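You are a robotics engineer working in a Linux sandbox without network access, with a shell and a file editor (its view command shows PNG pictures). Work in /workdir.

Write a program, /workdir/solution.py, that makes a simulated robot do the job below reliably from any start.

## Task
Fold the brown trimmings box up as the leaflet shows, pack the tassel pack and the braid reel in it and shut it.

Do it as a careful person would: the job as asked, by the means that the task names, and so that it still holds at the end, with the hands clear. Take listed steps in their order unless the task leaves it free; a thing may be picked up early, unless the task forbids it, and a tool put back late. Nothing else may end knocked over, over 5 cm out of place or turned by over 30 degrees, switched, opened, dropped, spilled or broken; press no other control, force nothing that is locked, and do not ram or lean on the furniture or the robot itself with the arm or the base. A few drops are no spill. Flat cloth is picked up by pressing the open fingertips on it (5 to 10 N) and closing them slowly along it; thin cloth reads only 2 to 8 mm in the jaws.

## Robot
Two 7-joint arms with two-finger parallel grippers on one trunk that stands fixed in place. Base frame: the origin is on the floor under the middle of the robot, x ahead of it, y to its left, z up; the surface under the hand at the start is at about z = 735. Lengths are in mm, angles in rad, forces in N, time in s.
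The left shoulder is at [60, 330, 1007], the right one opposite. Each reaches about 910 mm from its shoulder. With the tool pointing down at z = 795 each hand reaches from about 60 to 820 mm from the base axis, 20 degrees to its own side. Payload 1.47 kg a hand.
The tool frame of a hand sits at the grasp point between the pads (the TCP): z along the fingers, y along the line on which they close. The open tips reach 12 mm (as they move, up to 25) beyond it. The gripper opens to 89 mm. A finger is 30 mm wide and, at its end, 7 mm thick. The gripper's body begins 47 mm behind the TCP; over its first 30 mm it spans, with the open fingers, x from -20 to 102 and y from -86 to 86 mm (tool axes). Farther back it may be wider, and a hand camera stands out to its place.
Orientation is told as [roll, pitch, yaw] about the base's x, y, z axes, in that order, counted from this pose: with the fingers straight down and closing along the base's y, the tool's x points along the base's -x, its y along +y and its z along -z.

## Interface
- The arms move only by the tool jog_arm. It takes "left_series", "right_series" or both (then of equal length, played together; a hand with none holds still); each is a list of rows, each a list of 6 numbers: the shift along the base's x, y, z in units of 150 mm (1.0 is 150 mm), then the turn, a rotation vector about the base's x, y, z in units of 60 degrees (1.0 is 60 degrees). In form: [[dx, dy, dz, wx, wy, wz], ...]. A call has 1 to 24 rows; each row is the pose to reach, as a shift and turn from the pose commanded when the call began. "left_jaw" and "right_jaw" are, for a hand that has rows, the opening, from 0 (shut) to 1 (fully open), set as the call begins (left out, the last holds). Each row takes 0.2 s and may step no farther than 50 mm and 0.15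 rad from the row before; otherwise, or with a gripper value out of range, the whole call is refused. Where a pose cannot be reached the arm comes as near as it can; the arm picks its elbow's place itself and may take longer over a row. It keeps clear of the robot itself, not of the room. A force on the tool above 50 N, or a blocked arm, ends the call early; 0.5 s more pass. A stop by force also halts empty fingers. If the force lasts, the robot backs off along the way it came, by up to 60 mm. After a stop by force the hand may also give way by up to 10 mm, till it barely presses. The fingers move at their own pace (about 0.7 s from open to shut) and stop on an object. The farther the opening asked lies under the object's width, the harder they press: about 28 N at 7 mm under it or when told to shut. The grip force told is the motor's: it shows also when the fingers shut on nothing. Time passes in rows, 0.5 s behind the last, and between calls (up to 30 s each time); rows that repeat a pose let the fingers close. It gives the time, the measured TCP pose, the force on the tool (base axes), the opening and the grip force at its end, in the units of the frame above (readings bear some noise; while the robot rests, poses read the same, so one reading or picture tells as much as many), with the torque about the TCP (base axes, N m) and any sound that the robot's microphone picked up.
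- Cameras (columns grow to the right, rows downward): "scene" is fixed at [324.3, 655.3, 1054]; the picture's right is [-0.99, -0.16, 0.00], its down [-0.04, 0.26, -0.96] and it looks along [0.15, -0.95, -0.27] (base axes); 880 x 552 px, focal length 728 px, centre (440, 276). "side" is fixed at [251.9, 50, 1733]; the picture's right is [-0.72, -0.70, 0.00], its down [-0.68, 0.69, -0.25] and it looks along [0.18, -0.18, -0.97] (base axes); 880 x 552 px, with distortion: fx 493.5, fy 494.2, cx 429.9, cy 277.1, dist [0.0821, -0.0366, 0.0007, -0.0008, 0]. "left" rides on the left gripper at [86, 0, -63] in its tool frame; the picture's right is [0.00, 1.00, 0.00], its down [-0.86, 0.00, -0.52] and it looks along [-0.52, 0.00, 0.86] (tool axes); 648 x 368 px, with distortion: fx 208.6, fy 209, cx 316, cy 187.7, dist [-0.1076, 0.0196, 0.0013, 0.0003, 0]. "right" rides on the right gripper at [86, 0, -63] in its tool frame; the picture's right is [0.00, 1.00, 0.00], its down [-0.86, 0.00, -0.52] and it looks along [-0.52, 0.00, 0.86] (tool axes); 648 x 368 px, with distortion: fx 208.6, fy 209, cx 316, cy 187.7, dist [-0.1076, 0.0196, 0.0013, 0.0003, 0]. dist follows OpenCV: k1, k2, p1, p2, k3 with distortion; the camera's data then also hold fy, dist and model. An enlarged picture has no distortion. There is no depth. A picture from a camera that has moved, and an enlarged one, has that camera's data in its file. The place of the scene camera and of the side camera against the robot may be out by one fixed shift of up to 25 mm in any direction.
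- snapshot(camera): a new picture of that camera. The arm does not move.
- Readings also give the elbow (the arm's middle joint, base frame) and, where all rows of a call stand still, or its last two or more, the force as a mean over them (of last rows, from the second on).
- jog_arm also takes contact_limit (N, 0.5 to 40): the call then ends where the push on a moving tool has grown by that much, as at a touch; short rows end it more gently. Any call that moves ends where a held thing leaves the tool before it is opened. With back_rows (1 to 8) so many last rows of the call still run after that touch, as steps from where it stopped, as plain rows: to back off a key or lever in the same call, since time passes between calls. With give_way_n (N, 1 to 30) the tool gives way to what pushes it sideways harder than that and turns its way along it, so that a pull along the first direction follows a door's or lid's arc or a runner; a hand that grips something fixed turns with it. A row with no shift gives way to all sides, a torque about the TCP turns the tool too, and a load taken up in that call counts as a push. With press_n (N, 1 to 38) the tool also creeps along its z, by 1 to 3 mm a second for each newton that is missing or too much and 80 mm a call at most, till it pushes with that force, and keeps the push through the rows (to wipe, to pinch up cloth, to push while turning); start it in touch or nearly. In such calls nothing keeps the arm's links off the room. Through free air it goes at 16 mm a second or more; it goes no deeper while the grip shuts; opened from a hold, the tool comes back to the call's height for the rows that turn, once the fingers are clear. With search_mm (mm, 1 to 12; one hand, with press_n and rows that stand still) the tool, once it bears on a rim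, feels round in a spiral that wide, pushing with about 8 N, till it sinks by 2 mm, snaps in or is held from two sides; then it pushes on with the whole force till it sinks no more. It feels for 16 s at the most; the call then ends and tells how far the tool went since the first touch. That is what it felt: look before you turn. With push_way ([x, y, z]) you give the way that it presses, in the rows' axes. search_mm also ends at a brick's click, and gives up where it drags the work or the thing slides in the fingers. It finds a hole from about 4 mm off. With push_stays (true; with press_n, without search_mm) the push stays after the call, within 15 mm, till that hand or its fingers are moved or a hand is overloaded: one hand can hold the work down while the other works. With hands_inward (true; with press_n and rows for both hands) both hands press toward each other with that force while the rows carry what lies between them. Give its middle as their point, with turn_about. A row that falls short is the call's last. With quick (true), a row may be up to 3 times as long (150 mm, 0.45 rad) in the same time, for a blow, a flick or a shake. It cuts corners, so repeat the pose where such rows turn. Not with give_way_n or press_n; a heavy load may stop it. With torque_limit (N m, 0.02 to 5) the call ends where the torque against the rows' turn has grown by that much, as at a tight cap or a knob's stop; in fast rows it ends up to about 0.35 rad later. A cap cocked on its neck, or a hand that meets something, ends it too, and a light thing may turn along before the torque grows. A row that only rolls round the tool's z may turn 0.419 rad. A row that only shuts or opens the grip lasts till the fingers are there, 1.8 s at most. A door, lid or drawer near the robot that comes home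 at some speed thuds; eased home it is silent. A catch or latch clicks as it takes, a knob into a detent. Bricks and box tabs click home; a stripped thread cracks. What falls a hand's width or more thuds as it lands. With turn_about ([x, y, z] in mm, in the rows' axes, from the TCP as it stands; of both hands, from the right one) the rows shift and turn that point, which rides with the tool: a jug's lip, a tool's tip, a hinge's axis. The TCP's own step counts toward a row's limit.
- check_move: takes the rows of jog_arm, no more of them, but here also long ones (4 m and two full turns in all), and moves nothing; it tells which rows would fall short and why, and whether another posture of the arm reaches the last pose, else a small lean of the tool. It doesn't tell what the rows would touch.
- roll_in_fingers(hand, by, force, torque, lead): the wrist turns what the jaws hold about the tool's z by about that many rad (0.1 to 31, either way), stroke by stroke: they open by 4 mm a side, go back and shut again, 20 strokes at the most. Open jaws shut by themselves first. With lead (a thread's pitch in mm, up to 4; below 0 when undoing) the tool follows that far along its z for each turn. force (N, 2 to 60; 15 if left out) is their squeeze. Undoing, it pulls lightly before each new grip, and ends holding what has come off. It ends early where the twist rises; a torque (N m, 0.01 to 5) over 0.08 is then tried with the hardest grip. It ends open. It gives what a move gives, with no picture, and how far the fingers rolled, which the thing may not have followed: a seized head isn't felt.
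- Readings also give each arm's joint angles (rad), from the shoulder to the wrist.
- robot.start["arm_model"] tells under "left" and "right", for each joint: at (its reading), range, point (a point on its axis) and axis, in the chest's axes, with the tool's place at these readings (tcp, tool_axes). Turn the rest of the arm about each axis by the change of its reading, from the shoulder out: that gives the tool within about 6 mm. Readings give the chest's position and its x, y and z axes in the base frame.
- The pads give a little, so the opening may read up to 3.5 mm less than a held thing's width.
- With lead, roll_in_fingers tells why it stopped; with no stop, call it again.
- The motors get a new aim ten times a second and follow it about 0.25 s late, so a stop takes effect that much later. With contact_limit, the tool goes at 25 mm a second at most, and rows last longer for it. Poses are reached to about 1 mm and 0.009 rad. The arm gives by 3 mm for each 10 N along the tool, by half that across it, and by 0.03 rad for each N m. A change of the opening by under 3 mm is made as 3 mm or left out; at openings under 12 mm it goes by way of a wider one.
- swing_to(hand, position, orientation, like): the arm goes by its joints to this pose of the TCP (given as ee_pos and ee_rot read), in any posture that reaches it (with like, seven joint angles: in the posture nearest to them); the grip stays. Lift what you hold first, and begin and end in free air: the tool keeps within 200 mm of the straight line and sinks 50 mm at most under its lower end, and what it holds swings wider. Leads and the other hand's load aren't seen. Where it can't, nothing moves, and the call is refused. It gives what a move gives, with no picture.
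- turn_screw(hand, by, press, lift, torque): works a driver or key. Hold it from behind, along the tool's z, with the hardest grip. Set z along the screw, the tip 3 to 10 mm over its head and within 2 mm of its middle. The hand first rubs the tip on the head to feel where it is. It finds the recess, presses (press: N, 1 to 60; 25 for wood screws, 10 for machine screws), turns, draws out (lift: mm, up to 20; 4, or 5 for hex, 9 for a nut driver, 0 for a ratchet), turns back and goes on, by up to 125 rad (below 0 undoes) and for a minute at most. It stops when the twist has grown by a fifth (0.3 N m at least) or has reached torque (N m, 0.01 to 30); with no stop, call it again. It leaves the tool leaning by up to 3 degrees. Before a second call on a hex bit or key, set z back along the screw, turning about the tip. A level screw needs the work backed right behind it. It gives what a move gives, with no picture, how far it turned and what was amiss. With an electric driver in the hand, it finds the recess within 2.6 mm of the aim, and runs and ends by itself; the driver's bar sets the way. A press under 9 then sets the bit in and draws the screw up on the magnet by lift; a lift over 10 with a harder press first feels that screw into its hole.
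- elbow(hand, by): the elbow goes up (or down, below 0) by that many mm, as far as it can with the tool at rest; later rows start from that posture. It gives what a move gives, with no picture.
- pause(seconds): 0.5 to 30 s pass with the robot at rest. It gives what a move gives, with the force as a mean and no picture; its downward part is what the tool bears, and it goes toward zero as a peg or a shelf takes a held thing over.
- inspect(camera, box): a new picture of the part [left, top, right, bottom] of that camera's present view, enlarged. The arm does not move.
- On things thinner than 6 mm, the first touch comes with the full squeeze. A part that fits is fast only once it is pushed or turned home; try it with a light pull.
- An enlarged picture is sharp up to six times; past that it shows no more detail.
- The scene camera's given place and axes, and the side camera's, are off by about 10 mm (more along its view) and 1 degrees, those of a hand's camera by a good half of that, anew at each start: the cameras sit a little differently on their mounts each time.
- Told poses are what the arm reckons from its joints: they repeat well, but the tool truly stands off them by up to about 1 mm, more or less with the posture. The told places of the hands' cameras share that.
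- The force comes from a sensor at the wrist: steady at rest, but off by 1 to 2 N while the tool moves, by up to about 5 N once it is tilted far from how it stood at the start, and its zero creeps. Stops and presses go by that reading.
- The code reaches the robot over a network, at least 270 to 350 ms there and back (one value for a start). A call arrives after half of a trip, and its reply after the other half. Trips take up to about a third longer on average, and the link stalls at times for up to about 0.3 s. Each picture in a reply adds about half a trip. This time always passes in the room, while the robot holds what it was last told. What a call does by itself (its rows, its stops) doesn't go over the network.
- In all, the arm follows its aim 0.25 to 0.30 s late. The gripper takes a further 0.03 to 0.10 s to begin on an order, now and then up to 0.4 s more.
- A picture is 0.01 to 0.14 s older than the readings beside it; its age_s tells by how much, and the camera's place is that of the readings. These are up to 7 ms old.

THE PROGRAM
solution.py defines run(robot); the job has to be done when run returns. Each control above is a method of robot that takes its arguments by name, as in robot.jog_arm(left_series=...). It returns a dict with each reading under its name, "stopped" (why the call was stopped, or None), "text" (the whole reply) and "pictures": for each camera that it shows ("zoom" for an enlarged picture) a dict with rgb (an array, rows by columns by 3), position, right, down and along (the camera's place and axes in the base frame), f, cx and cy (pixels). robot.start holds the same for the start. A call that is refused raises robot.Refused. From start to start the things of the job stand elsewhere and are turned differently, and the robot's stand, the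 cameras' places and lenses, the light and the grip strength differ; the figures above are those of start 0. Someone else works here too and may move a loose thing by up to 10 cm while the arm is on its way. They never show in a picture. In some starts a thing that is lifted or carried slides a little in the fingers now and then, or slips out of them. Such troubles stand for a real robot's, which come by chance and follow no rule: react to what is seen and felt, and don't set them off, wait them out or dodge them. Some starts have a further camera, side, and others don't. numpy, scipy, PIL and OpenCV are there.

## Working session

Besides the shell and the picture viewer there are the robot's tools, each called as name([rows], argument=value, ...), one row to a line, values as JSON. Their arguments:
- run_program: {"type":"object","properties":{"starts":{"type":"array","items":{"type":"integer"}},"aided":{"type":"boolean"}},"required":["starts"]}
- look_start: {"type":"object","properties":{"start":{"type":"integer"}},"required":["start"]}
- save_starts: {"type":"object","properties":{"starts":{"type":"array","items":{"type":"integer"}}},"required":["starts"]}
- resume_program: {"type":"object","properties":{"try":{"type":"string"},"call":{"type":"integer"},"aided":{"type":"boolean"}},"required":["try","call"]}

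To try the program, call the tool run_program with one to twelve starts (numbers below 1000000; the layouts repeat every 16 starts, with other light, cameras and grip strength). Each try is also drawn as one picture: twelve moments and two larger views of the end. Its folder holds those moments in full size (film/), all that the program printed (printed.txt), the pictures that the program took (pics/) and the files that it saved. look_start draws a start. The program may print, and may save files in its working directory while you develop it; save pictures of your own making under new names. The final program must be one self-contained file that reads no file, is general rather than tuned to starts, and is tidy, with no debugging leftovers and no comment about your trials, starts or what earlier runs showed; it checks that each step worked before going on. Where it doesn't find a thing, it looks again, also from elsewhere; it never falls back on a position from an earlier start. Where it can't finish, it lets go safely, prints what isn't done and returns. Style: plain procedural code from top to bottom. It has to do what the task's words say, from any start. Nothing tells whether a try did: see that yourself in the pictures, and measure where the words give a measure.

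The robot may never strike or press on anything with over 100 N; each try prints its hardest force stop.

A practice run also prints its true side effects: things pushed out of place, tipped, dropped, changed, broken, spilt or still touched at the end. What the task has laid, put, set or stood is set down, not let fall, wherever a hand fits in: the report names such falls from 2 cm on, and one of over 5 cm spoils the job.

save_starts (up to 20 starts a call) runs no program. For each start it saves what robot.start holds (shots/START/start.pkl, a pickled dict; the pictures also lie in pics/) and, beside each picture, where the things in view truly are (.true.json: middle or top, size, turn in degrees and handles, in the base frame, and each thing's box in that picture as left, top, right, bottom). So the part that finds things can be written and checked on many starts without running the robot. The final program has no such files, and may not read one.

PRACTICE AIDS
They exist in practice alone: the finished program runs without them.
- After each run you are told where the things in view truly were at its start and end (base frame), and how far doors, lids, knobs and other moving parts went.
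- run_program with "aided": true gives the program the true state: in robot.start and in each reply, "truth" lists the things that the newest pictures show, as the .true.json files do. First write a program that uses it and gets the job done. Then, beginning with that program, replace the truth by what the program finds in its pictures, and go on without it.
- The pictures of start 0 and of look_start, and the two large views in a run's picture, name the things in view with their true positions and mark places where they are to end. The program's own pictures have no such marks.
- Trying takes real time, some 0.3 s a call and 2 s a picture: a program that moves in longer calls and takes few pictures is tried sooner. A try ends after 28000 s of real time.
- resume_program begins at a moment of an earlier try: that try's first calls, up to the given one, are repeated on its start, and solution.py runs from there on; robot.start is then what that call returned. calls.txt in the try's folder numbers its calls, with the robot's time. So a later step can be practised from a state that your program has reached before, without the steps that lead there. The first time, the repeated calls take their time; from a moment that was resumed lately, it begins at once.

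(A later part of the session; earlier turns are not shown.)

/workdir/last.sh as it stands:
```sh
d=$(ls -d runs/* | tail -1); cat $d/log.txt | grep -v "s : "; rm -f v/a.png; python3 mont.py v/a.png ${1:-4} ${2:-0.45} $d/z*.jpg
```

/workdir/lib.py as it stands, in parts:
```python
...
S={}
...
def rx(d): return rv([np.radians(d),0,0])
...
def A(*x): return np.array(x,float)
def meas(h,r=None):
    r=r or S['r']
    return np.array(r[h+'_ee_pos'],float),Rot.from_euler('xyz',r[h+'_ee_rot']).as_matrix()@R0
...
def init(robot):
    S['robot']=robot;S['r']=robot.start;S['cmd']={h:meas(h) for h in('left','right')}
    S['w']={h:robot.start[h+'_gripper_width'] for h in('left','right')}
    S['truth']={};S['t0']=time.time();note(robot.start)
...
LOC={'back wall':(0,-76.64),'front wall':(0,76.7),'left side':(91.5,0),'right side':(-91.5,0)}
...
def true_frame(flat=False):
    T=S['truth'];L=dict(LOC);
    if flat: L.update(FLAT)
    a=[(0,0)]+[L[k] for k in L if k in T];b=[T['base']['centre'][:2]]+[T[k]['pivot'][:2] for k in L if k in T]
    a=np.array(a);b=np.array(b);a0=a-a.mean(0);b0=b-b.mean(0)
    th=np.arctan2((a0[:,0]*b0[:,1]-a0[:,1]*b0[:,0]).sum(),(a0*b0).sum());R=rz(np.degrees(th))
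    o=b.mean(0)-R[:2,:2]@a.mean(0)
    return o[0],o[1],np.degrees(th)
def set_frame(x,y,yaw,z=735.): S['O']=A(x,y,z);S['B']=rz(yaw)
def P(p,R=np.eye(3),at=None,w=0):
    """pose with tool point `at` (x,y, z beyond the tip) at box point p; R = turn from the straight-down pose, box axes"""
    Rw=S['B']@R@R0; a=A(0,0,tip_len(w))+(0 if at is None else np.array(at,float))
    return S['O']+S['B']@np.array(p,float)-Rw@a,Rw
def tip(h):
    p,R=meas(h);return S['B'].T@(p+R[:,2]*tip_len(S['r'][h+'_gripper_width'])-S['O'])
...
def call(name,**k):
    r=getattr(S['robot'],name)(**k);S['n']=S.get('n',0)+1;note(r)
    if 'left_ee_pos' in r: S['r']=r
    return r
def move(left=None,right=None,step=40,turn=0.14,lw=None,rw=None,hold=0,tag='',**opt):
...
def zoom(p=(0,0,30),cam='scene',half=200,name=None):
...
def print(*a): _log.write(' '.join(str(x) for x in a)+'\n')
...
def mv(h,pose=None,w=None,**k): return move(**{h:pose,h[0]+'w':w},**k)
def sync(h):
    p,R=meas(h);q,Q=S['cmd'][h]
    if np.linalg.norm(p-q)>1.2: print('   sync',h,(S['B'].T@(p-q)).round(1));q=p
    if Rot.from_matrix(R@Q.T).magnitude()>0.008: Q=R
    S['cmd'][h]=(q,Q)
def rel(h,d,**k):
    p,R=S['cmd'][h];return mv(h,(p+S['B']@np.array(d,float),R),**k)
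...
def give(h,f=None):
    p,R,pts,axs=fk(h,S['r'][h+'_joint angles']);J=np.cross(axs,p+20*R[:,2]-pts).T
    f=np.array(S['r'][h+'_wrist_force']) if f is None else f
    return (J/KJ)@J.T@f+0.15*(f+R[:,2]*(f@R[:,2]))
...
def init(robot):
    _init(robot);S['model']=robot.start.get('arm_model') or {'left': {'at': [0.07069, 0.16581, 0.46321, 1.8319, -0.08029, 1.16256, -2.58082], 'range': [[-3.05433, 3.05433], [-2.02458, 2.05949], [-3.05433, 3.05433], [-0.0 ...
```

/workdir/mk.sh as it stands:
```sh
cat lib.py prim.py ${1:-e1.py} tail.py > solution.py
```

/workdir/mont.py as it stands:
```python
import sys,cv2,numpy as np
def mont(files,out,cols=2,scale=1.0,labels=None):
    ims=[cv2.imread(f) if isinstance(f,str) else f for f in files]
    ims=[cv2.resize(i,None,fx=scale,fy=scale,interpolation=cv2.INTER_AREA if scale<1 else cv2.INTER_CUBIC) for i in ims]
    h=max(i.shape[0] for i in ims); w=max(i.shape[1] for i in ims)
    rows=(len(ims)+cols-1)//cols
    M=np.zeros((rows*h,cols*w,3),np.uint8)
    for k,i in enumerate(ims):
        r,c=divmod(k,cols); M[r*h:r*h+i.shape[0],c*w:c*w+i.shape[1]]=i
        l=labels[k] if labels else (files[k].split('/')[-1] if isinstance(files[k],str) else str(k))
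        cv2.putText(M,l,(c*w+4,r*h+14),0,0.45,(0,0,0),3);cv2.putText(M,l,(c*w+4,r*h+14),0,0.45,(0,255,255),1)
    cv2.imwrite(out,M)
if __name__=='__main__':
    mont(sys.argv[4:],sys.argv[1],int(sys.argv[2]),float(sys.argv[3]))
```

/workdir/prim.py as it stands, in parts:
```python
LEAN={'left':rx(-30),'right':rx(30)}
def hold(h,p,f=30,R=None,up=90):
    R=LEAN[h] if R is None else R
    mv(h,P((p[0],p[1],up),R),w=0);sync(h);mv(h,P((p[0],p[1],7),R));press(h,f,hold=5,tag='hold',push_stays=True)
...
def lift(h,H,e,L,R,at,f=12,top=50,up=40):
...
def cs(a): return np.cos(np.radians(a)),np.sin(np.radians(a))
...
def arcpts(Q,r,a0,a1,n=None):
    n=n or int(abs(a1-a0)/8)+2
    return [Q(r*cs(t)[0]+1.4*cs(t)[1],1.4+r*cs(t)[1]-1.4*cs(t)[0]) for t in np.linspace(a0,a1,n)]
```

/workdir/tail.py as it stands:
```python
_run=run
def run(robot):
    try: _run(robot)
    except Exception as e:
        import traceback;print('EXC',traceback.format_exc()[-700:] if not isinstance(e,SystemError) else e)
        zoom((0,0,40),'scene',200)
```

View /workdir/v/a.png

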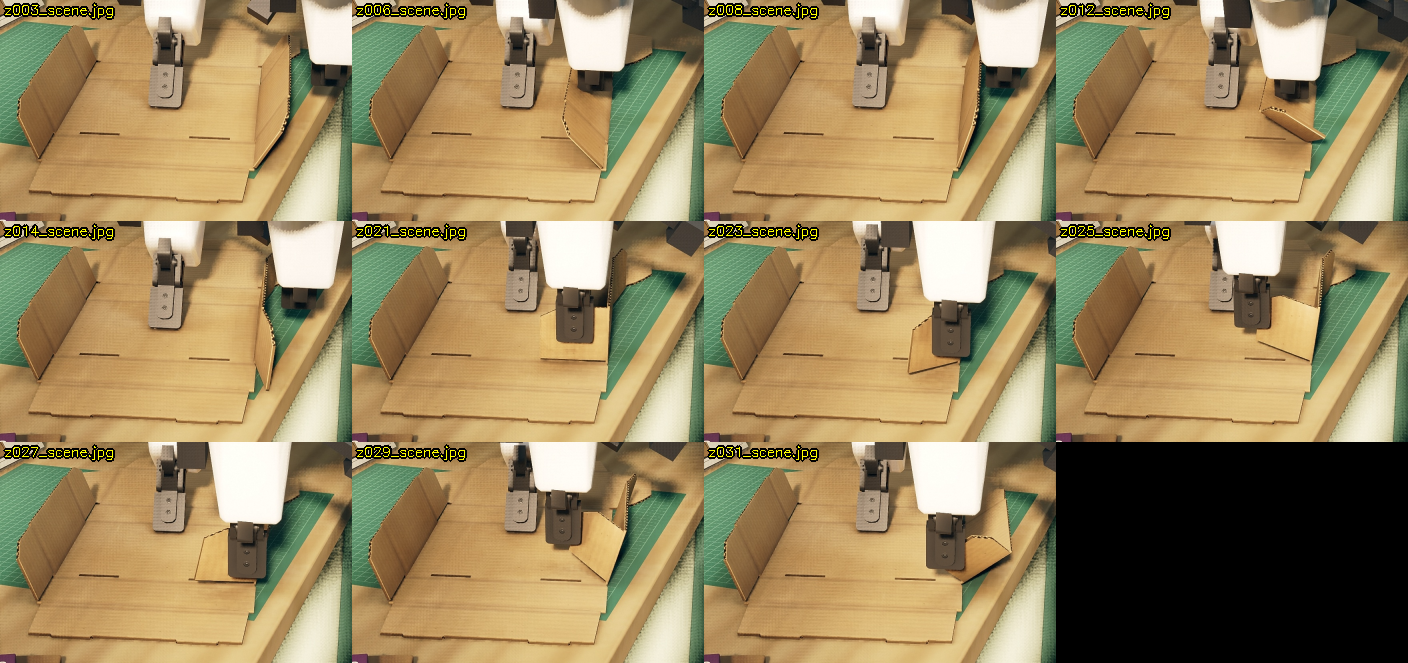

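```bash
cd /workdir; cat > e1.py <<'E'
def run(robot):
    init(robot);set_frame(390,-117,13.2)
    for h in('left','right'): S['cmd'][h]=(meas(h)[0]-give(h),meas(h)[1])
    look=lambda: zoom((0,0,30),'scene',170)
    h='left';Q=lambda d,z: P((-91.5-d,20,z),LEAN[h],(-15,5,0))
    mv(h,Q(50,40))
    a=130
    for n,t in((1,0),(4,0),(1,10),(1,30),(1,60)):
        for i in range(n):
            mv(h,arcpts(Q,42,60,a+2),tag=f'over {a} {n} {t}' if i==n-1 else '')
            if i==n-1:
                for k in range(0,t,30): call('pause',seconds=min(30,t))
                look()
            mv(h,arcpts(Q,42,a,50,5))
        look()
    print(time.time()-S['t0'])
E
sh mk.sh
```

```text
(no output)
```

resume_program(try="runs/012_start4", call=47, aided=true)

```text
start 4: the program ran to its end; ended at 244 s after 32 calls; force stops 0; side effects: tr box is still touched; picture: runs/014_start4/film.png
truly, at the start (base frame, mm): brown trimmings box middle [386.0, -117.0, 736.0], turned -167.0 degrees; tassel pack middle [429.0, 203.0, 752.0], turned -153.0 degrees; brown trimmings box inside top [386.0, -119.0, 738.0], turned -167.0 degrees; braid reel middle [394.0, 291.0, 752.0], turned -169.0 degrees; brown trimmings box back wall middle [410.0, -218.0, 736.0], turned to -0.0 degrees (shut 90.0, open 0.0); brown trimmings box left back ear middle [525.0, -190.0, 736.0], turned to 0.0 degrees (shut 90.0, open 0.0); trimmings board middle [412.0, 245.0, 739.0], turned -159.0 degrees; brown trimmings box left side middle [502.0, -90.0, 736.0], turned to -0.0 degrees (shut 90.0, open 0.0); brown trimmings box lid middle [432.0, -315.0, 736.0], turned to 0.0 degrees (shut 90.0, open 0.0); brown trimmings box right back ear middle [294.0, -244.0, 736.0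], turned to 0.0 degrees (shut 90.0, open 0.0); brown trimmings box left lid wing middle [538.0, -293.0, 736.0], turned to 0.0 degrees (shut 90.0, open 0.0); brown trimmings box right side middle [270.0, -144.0, 736.0], turned to -0.0 degrees (shut 90.0, open 0.0); brown trimmings box right lid wing middle [328.0, -343.0, 736.0], turned to 0.0 degrees (shut 90.0, open 0.0); brown trimmings box front wall middle [362.0, -15.0, 736.0], turned to -0.0 degrees (shut 90.0, open 0.0); brown trimmings box left front ear middle [478.0, 10.0, 736.0], turned to -0.0 degrees (shut 90.0, open 0.0); brown trimmings box wall top middle [355.0, 15.0, 736.0], turned to -0.0 degrees (shut 90.0, open 0.0)
truly, at the end (base frame, mm): brown trimmings box middle [390.0, -116.0, 736.0], turned -167.0 degrees; tassel pack middle [429.0, 203.0, 752.0], turned -153.0 degrees; brown trimmings box inside top [391.0, -118.0, 738.0], turned -167.0 degrees; braid reel middle [394.0, 291.0, 752.0], turned -169.0 degrees; brown trimmings box right side middle [295.0, -138.0, 763.0], turned to 77.3 degrees (shut 90.0, open 0.0); brown trimmings box right front ear middle [273.0, -38.0, 763.0], turned to 0.0 degrees (shut 90.0, open 0.0); brown trimmings box back wall middle [414.0, -218.0, 736.0], turned to 0.1 degrees (shut 90.0, open 0.0); brown trimmings box left side middle [490.0, -94.0, 762.0], turned to 67.8 degrees (shut 90.0, open 0.0); brown trimmings box front wall middle [367.0, -15.0, 737.0], turned to 0.0 degrees (shut 90.0, open 0.0); brown trimmings box right back ear middle [318.0, -238.0, 763.0], turned to 0.1 degrees (shut 90.0, open 0.0); brown trimmings box left back ear middle [512.0, -194.0, 762.0], turned to 0.0 degrees (shut 90.0, open 0.0); brown trimmings box wall top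 middle [360.0, 15.0, 737.0], turned to -0.0 degrees (shut 90.0, open 0.0); brown trimmings box left front ear middle [467.0, 6.0, 762.0], turned to -0.0 degrees (shut 90.0, open 0.0); brown trimmings box inner wall middle [354.0, 45.0, 737.0], turned to -0.0 degrees (shut 90.0, open 0.0); brown trimmings box lid middle [435.0, -315.0, 737.0], turned to -0.1 degrees (shut 90.0, open 0.0); brown trimmings box right lid wing middle [331.0, -342.0, 737.0], turned to -0.0 degrees (shut 90.0, open 0.0)
truly, parts that move: brown trimmings box back wall turns from 90 (shut) to 0 (open) degrees: -0 at the start, -0 to 0.1 on the way, 0.1 at the end; brown trimmings box left back ear turns from 90 (shut) to 0 (open) degrees: 0 at the start, 0 to 0 on the way, 0 at the end; brown trimmings box left side turns from 90 (shut) to 0 (open) degrees: -0 at the start, -0 to 68 on the way, 67.8 at the end; brown trimmings box lid turns from 90 (shut) to 0 (open) degrees: 0 at the start, -0.1 to 0 on the way, -0.1 at the end; brown trimmings box right back ear turns from 90 (shut) to 0 (open) degrees: 0 at the start, 0 to 0.1 on the way, 0.1 at the end; brown trimmings box left lid wing turns from 90 (shut) to 0 (open) degrees: 0 at the start, 0 to 0 on the way, 0 at the end; brown trimmings box right side turns from 90 (shut) to 0 (open) degrees: -0 at the start, -0 to 130.6 on the way, 77.3 at the end; brown trimmings box right lid wing turns from 90 (shut) to 0 (open) degrees: 0 at the start, 0 to 0 on the way, -0 at the end
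```

```bash
cd /workdir; sh last.sh 4 0.4
```

```text
[2] 98s over 130 1 0: L [-80.6,15.1,36.2] F[-2.2,-0,1.5]  (R [-1,0,3] F[-2,-3,31]) 
      left side=68.0 right side=130.4 base=[390.0, -117.0, 736.0] -167.0 tilt 0
      left side=68.0 right side=69.4 base=[390.0, -117.0, 736.0] -167.0 tilt 0
[13] 119s over 130 4 0: L [-81.2,14.9,36.1] F[-2.7,-0.1,0.1]  (R [-1,0,3] F[-2,-3,31]) 
      left side=67.9 right side=129.6 base=[390.0, -117.0, 736.0] -167.0 tilt 0
      left side=67.9 right side=75.3 base=[390.0, -117.0, 736.0] -167.0 tilt 0
[17] 126s over 130 1 10: L [-80.5,15.1,35.8] F[-1.6,0.1,0.7]  (R [-1,0,3] F[-2,-3,31]) 
      left side=67.9 right side=130.5 base=[390.0, -117.0, 736.0] -167.0 tilt 0
      left side=67.9 right side=77.3 base=[390.0, -117.0, 736.0] -167.0 tilt 0
[22] 142s over 130 1 30: L [-80.5,15.2,35.7] F[-1.2,-0.8,1.3]  (R [-1,1,3] F[-2,-2,30]) 
      left side=67.9 right side=130.4 base=[390.0, -117.0, 736.0] -167.0 tilt 0
      left side=67.9 right side=77.3 base=[390.0, -117.0, 736.0] -167.0 tilt 0
[27] 179s over 130 1 60: L [-80.8,15.5,36] F[-1.4,1,1.1]  (R [-1,1,3] F[-1,-2,30]) 
      left side=67.8 right side=130.2 base=[390.0, -116.0, 736.0] -167.0 tilt 0
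      left side=67.8 right side=77.3 base=[390.0, -116.0, 736.0] -167.0 tilt 0
250.79258584976196
```

```bash
cd /workdir
cat >> prim.py <<'E'
def obs(p=(0,0,30),half=200):
    for k in list(S['truth']):
        if k in LOC: del S['truth'][k]
    zoom(p,'scene',half);set_frame(*true_frame());print('      frame',S['O'][:2].round(1),round(true_frame()[2],1))
def up(h,z=100):
    rel(h,(0,0,z-tip(h)[2]));sync(h)
def drag(x,y,yaw):
    pts={'left':(0,100),'right':(0,-170)}
    Pz=lambda z:{h:P((*pts[h],z),LEAN[h]) for h in pts}
    move(**Pz(100),lw=0,rw=0);move(**Pz(8));move(**Pz(1),step=2,tag='press')
    a=A(*S['O'][:2],np.degrees(np.arctan2(S['B'][1,0],S['B'][0,0])));W={'left':[],'right':[]}
    for t in np.linspace(0,1,9)[1:]:
        set_frame(*(a+(A(x,y,yaw)-a)*t))
        for h,p in Pz(1).items(): W[h].append(p)
    move(**W,step=8,tag='drag');move(**Pz(100))
def side(s):
    h,o=('right','left') if s>0 else('left','right');v=-20*s
    move(**{h:P((s*166,v,100),LEAN[h]),o:P((-s*10,v/2,100),LEAN[o])})
    hold(o,(-s*10,v/2))
    Q=lift(h,(91.5*s,v,0),(s,0,0),55.3,LEAN[h],(15*s,0,0),top=55)
    mv(h,[Q(60,42),Q(60,11)],tag='off');sync(h)
    mv(h,[Q(55.3*cs(t)[0]+1.4,55.3*cs(t)[1]-13) for t in np.linspace(27,90,9)],tag='up')
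    Q2=lambda d,z:Q(d,z+2.5)
    mv(h,arcpts(Q2,42,90,148),tag='over');call('pause',seconds=8);zoom()
    mv(h,arcpts(Q2,42,148,70,5));up(h);up(o)
def ear(s,f,a=145):
    h='left' if f>0 else 'right';R=rx(-15*f)
    def E(t,z=20):
        c,n=cs(t);r=np.interp(t,[90,140],[38,48]);k=1.4+15*abs(c)+5*abs(n)
        return P((s*(91.5-r*n+k*c),f*(73.2+r*c+k*n),z),R)
    mv(h,[E(-25,90),E(-25)]);sync(h)
    mv(h,[E(t) for t in np.linspace(-25,a,18)],tag=f'ear {s} {f}');call('pause',seconds=6);zoom()
    mv(h,[E(t) for t in np.linspace(a,60,7)]+[E(60,90)])
E
cat > e1.py <<'E'
def run(robot):
    init(robot);set_frame(385.61,-117.07,13.24)
    drag(440,-110,0);obs()
    side(1);obs();side(-1);obs()
    move(left=P((-100,120,100),rx(-15)));hold('right',(0,-55),20)
    ear(-1,1);ear(1,1);up('right');obs()
    move(right=P((100,-120,100),rx(15)));hold('left',(0,55),20)
    ear(1,-1,150);ear(-1,-1,150);up('left');obs()
    print(time.time()-S['t0'])
E
sh mk.sh
```

```text
(no output)
```

run_program(starts=[4], aided=true)

```text
start 4: the program ran to its end; ended at 176 s after 74 calls; force stops 0; side effects: none; picture: runs/015_start4/film.png
truly, at the start (base frame, mm): brown trimmings box middle [386.0, -117.0, 736.0], turned -167.0 degrees; tassel pack middle [429.0, 203.0, 752.0], turned -153.0 degrees; brown trimmings box inside top [386.0, -119.0, 738.0], turned -167.0 degrees; braid reel middle [394.0, 291.0, 752.0], turned -169.0 degrees; brown trimmings box back wall middle [410.0, -218.0, 736.0], turned to -0.0 degrees (shut 90.0, open 0.0); brown trimmings box left back ear middle [525.0, -190.0, 736.0], turned to 0.0 degrees (shut 90.0, open 0.0); trimmings board middle [412.0, 245.0, 739.0], turned -159.0 degrees; brown trimmings box left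 side middle [502.0, -90.0, 736.0], turned to -0.0 degrees (shut 90.0, open 0.0); brown trimmings box lid middle [432.0, -315.0, 736.0], turned to 0.0 degrees (shut 90.0, open 0.0); brown trimmings box right back ear middle [294.0, -244.0, 736.0], turned to 0.0 degrees (shut 90.0, open 0.0); brown trimmings box left lid wing middle [538.0, -293.0, 736.0], turned to 0.0 degrees (shut 90.0, open 0.0); brown trimmings box right side middle [270.0, -144.0, 736.0], turned to -0.0 degrees (shut 90.0, open 0.0); brown trimmings box right lid wing middle [328.0, -343.0, 736.0], turned to 0.0 degrees (shut 90.0, open 0.0); brown trimmings box front wall middle [362.0, -15.0, 736.0], turned to -0.0 degrees (shut 90.0, open 0.0); brown trimmings box left front ear middle [478.0, 10.0, 736.0], turned to -0.0 degrees (shut 90.0, open 0.0); brown trimmings box wall top middle [355.0, 15.0, 736.0], turned to -0.0 degrees (shut 90.0, open 0.0)
truly, at the end (base frame, mm): brown trimmings box middle [422.0, -115.0, 736.0], turned -173.0 degrees; tassel pack middle [429.0, 203.0, 752.0], turned -153.0 degrees; brown trimmings box inside top [422.0, -117.0, 738.0], turned -173.0 degrees; braid reel middle [394.0, 291.0, 752.0], turned -169.0 degrees; brown trimmings box right back ear middle [363.0, -197.0, 769.0], turned to 87.2 degrees (shut 90.0, open 0.0); brown trimmings box right front ear middle [345.0, -48.0, 769.0], turned to 84.5 degrees (shut 90.0, open 0.0); brown trimmings box left front ear middle [480.0, -32.0, 769.0], turned to 83.5 degrees (shut 90.0, open 0.0); brown trimmings box front wall middle [410.0, -12.0, 737.0], turned to 0.0 degrees (shut 90.0, open 0.0); brown trimmings box wall top middle [406.0, 19.0, 737.0], turned to 0.4 degrees (shut 90.0, open 0.0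); brown trimmings box back wall middle [433.0, -219.0, 736.0], turned to 0.0 degrees (shut 90.0, open 0.0); brown trimmings box right side middle [325.0, -126.0, 764.0], turned to 78.9 degrees (shut 90.0, open 0.0); brown trimmings box left side middle [518.0, -104.0, 764.0], turned to 79.2 degrees (shut 90.0, open 0.0); brown trimmings box inner wall middle [403.0, 49.0, 737.0], turned to -0.0 degrees (shut 90.0, open 0.0); brown trimmings box right lid wing middle [338.0, -333.0, 737.0], turned to 0.1 degrees (shut 90.0, open 0.0); brown trimmings box left back ear middle [497.0, -181.0, 769.0], turned to 87.9 degrees (shut 90.0, open 0.0); brown trimmings box lid middle [445.0, -317.0, 736.0], turned to 0.0 degrees (shut 90.0, open 0.0)
truly, parts that move: brown trimmings box back wall turns from 90 (shut) to 0 (open) degrees: -0 at the start, -0.1 to 0.2 on the way, 0 at the end; brown trimmings box left back ear turns from 90 (shut) to 0 (open) degrees: 0 at the start, -11.2 to 148.5 on the way, 87.9 at the end; brown trimmings box left side turns from 90 (shut) to 0 (open) degrees: -0 at the start, -0 to 140.1 on the way, 79.2 at the end; brown trimmings box lid turns from 90 (shut) to 0 (open) degrees: 0 at the start, -0.2 to 0.1 on the way, 0 at the end; brown trimmings box right back ear turns from 90 (shut) to 0 (open) degrees: 0 at the start, -9 to 147.6 on the way, 87.2 at the end; brown trimmings box left lid wing turns from 90 (shut) to 0 (open) degrees: 0 at the start, 0 to 0.1 on the way, 0.1 at the end; brown trimmings box right side turns from 90 (shut) to 0 (open) degrees: -0 at the start, -0 to 139.1 on the way, 78.9 at the end; brown trimmings box right lid wing turns from 90 (shut) to 0 (open) degrees: 0 at the start, 0 to 0.2 on the way, 0.1 at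 the end
```

```bash
cd /workdir; sh last.sh 4 0.4
```

```text
[3] 7s press: L [0.6,100,3.8] F[-0.1,3.9,8.7] R [-0.4,-170.2,4.3] F[-2.9,-1.1,10.5] 
[4] 11s drag: L [-2.1,99.2,4.1] F[-5,2.5,8.5] R [0.3,-170.6,4.3] F[-1.8,-3.1,10.6] 
       base=[419.0, -113.0, 737.0] -173.0 tilt 0
      frame [ 419.3 -112.9] 7.3
[10] 20s hold: L [-9.1,-11.4,3.2] F[-2.5,11.4,30.6] 
[13] 24s down: R [164.7,-19.2,2.4] F[-0.8,-1.1,1.2]  (L [-9,-12,3] F[-1,11,30]) 
[14] 27s edge: R [160.5,-22.2,2.8] F[10.9,-0.5,3]  (L [-10,-13,3] F[-3,9,30]) 
[15] 30s arc: R [134.8,-22.5,48.5] F[6.6,-3.8,6.1]  (L [-11,-14,3] F[-3,8,29]) 
[16] 31s off: R [162.8,-19.5,11.3] F[-0.8,-1,1.1]  (L [-11,-14,3] F[-3,8,29]) 
   sync right [-1.8  0.4  0.3]
[17] 34s up: R [107.6,-20.1,42.6] F[2,-1.6,1.6]  (L [-11,-14,3] F[-3,8,29]) 
[18] 37s over: R [74.3,-20.1,32.2] F[3.6,-1,8.5]  (L [-11,-14,3] F[-3,8,29]) 
      left back ear=-11.2 left front ear=-11.2 left side=140.1 base=[419.0, -117.0, 736.0] -173.0 tilt 0
   sync left [ 0.3  1.2 -1.4]
      left side=82.9 base=[418.0, -115.0, 737.0] -173.0 tilt 0
      frame [ 418. -115.] 6.8
   sync right [ 1.  -0.1 -1.3]
[28] 58s hold: R [10.2,10.4,3.5] F[-6.8,-7.7,29.1] 
[31] 62s down: L [-166.3,19.6,2.1] F[-0.7,1.4,3.8]  (R [10,11,4] F[-6,-7,29]) 
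[32] 64s edge: L [-160.7,19,2.2] F[-9,4.1,10]  (R [11,11,4] F[-6,-6,28]) 
[33] 68s arc: L [-136.8,20,44.7] F[-9.2,3.5,5.4]  (R [13,11,4] F[-3,-3,29]) 
[34] 69s off: L [-163.2,20.9,10.8] F[-0.1,0.5,-0.7]  (R [13,11,4] F[-3,-3,29]) 
   sync left [ 1.9  1.  -0.2]
[35] 72s up: L [-108.3,20.1,42.1] F[-2.9,-0.3,0]  (R [13,11,4] F[-3,-3,29]) 
[36] 74s over: L [-72.3,19.4,31.6] F[-3.1,2.5,7.2]  (R [13,11,4] F[-3,-3,28]) 
      left side=82.8 right back ear=-9.0 right front ear=-9.0 right side=139.1 base=[422.0, -113.0, 736.0] -173.0 tilt 0
   sync right [ 0.4 -1.8 -1.6]
      left side=82.8 right back ear=-0.7 right front ear=-0.7 right side=82.3 base=[421.0, -115.0, 736.0] -173.0 tilt 0
      frame [ 420.8 -114.8] 6.5
[46] 96s hold: R [-0.1,-55,3.8] F[-5.6,-4.1,18.9] 
[48] 102s ear -1 1: L [-50.9,43.1,19.5] F[0.3,0.7,-0.4]  (R [1,-54,4] F[-5,-4,20]) 
      left side=82.8 right back ear=-0.6 right front ear=143.7 right side=79.6 base=[422.0, -114.0, 736.0] -173.0 tilt 0
   sync left [ 0.8 -1.2 -0.2]
[53] 119s ear 1 1: L [50.2,44,19.9] F[-0.1,0.5,-0.4]  (R [1,-54,4] F[-4,-3,20]) 
      left front ear=141.7 left side=81.0 right back ear=-0.6 right front ear=84.6 right side=78.3 base=[422.0, -113.0, 736.0] -173.0 tilt 0
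   sync right [-0.4 -1.5 -0.7]
      left front ear=83.5 left side=79.3 right back ear=-0.6 right front ear=84.6 right side=78.3 base=[422.0, -114.0, 736.0] -173.0 tilt 0
      frame [ 421.6 -114.2] 6.5
   sync left [ 0.2  1.4 -0.6]
[62] 138s hold: L [-0.6,54.8,3.6] F[-2,8.5,19.8] 
[64] 146s ear 1 -1: R [53.2,-39.5,19.1] F[-1,-1.4,0.4]  (L [-0,54,4] F[-1,7,19]) 
      left back ear=148.5 left front ear=83.5 left side=79.5 right back ear=-0.6 right front ear=84.6 right side=78.3 base=[422.0, -116.0, 736.0] -174.0 tilt 0
[69] 163s ear -1 -1: R [-51.8,-39.9,20.2] F[-0.3,-1.4,0.5]  (L [-0,53,4] F[-0,5,20]) 
      left back ear=88.0 left front ear=83.5 left side=79.2 right back ear=147.6 right front ear=84.5 right side=79.5 base=[422.0, -116.0, 736.0] -174.0 tilt 0
   sync left [ 0.6  1.3 -2.1]
      left back ear=87.9 left front ear=83.5 left side=79.2 right back ear=87.2 right front ear=84.5 right side=78.9 base=[422.0, -115.0, 736.0] -173.0 tilt 0
      frame [ 421.8 -115.4] 6.5
332.0860993862152
```

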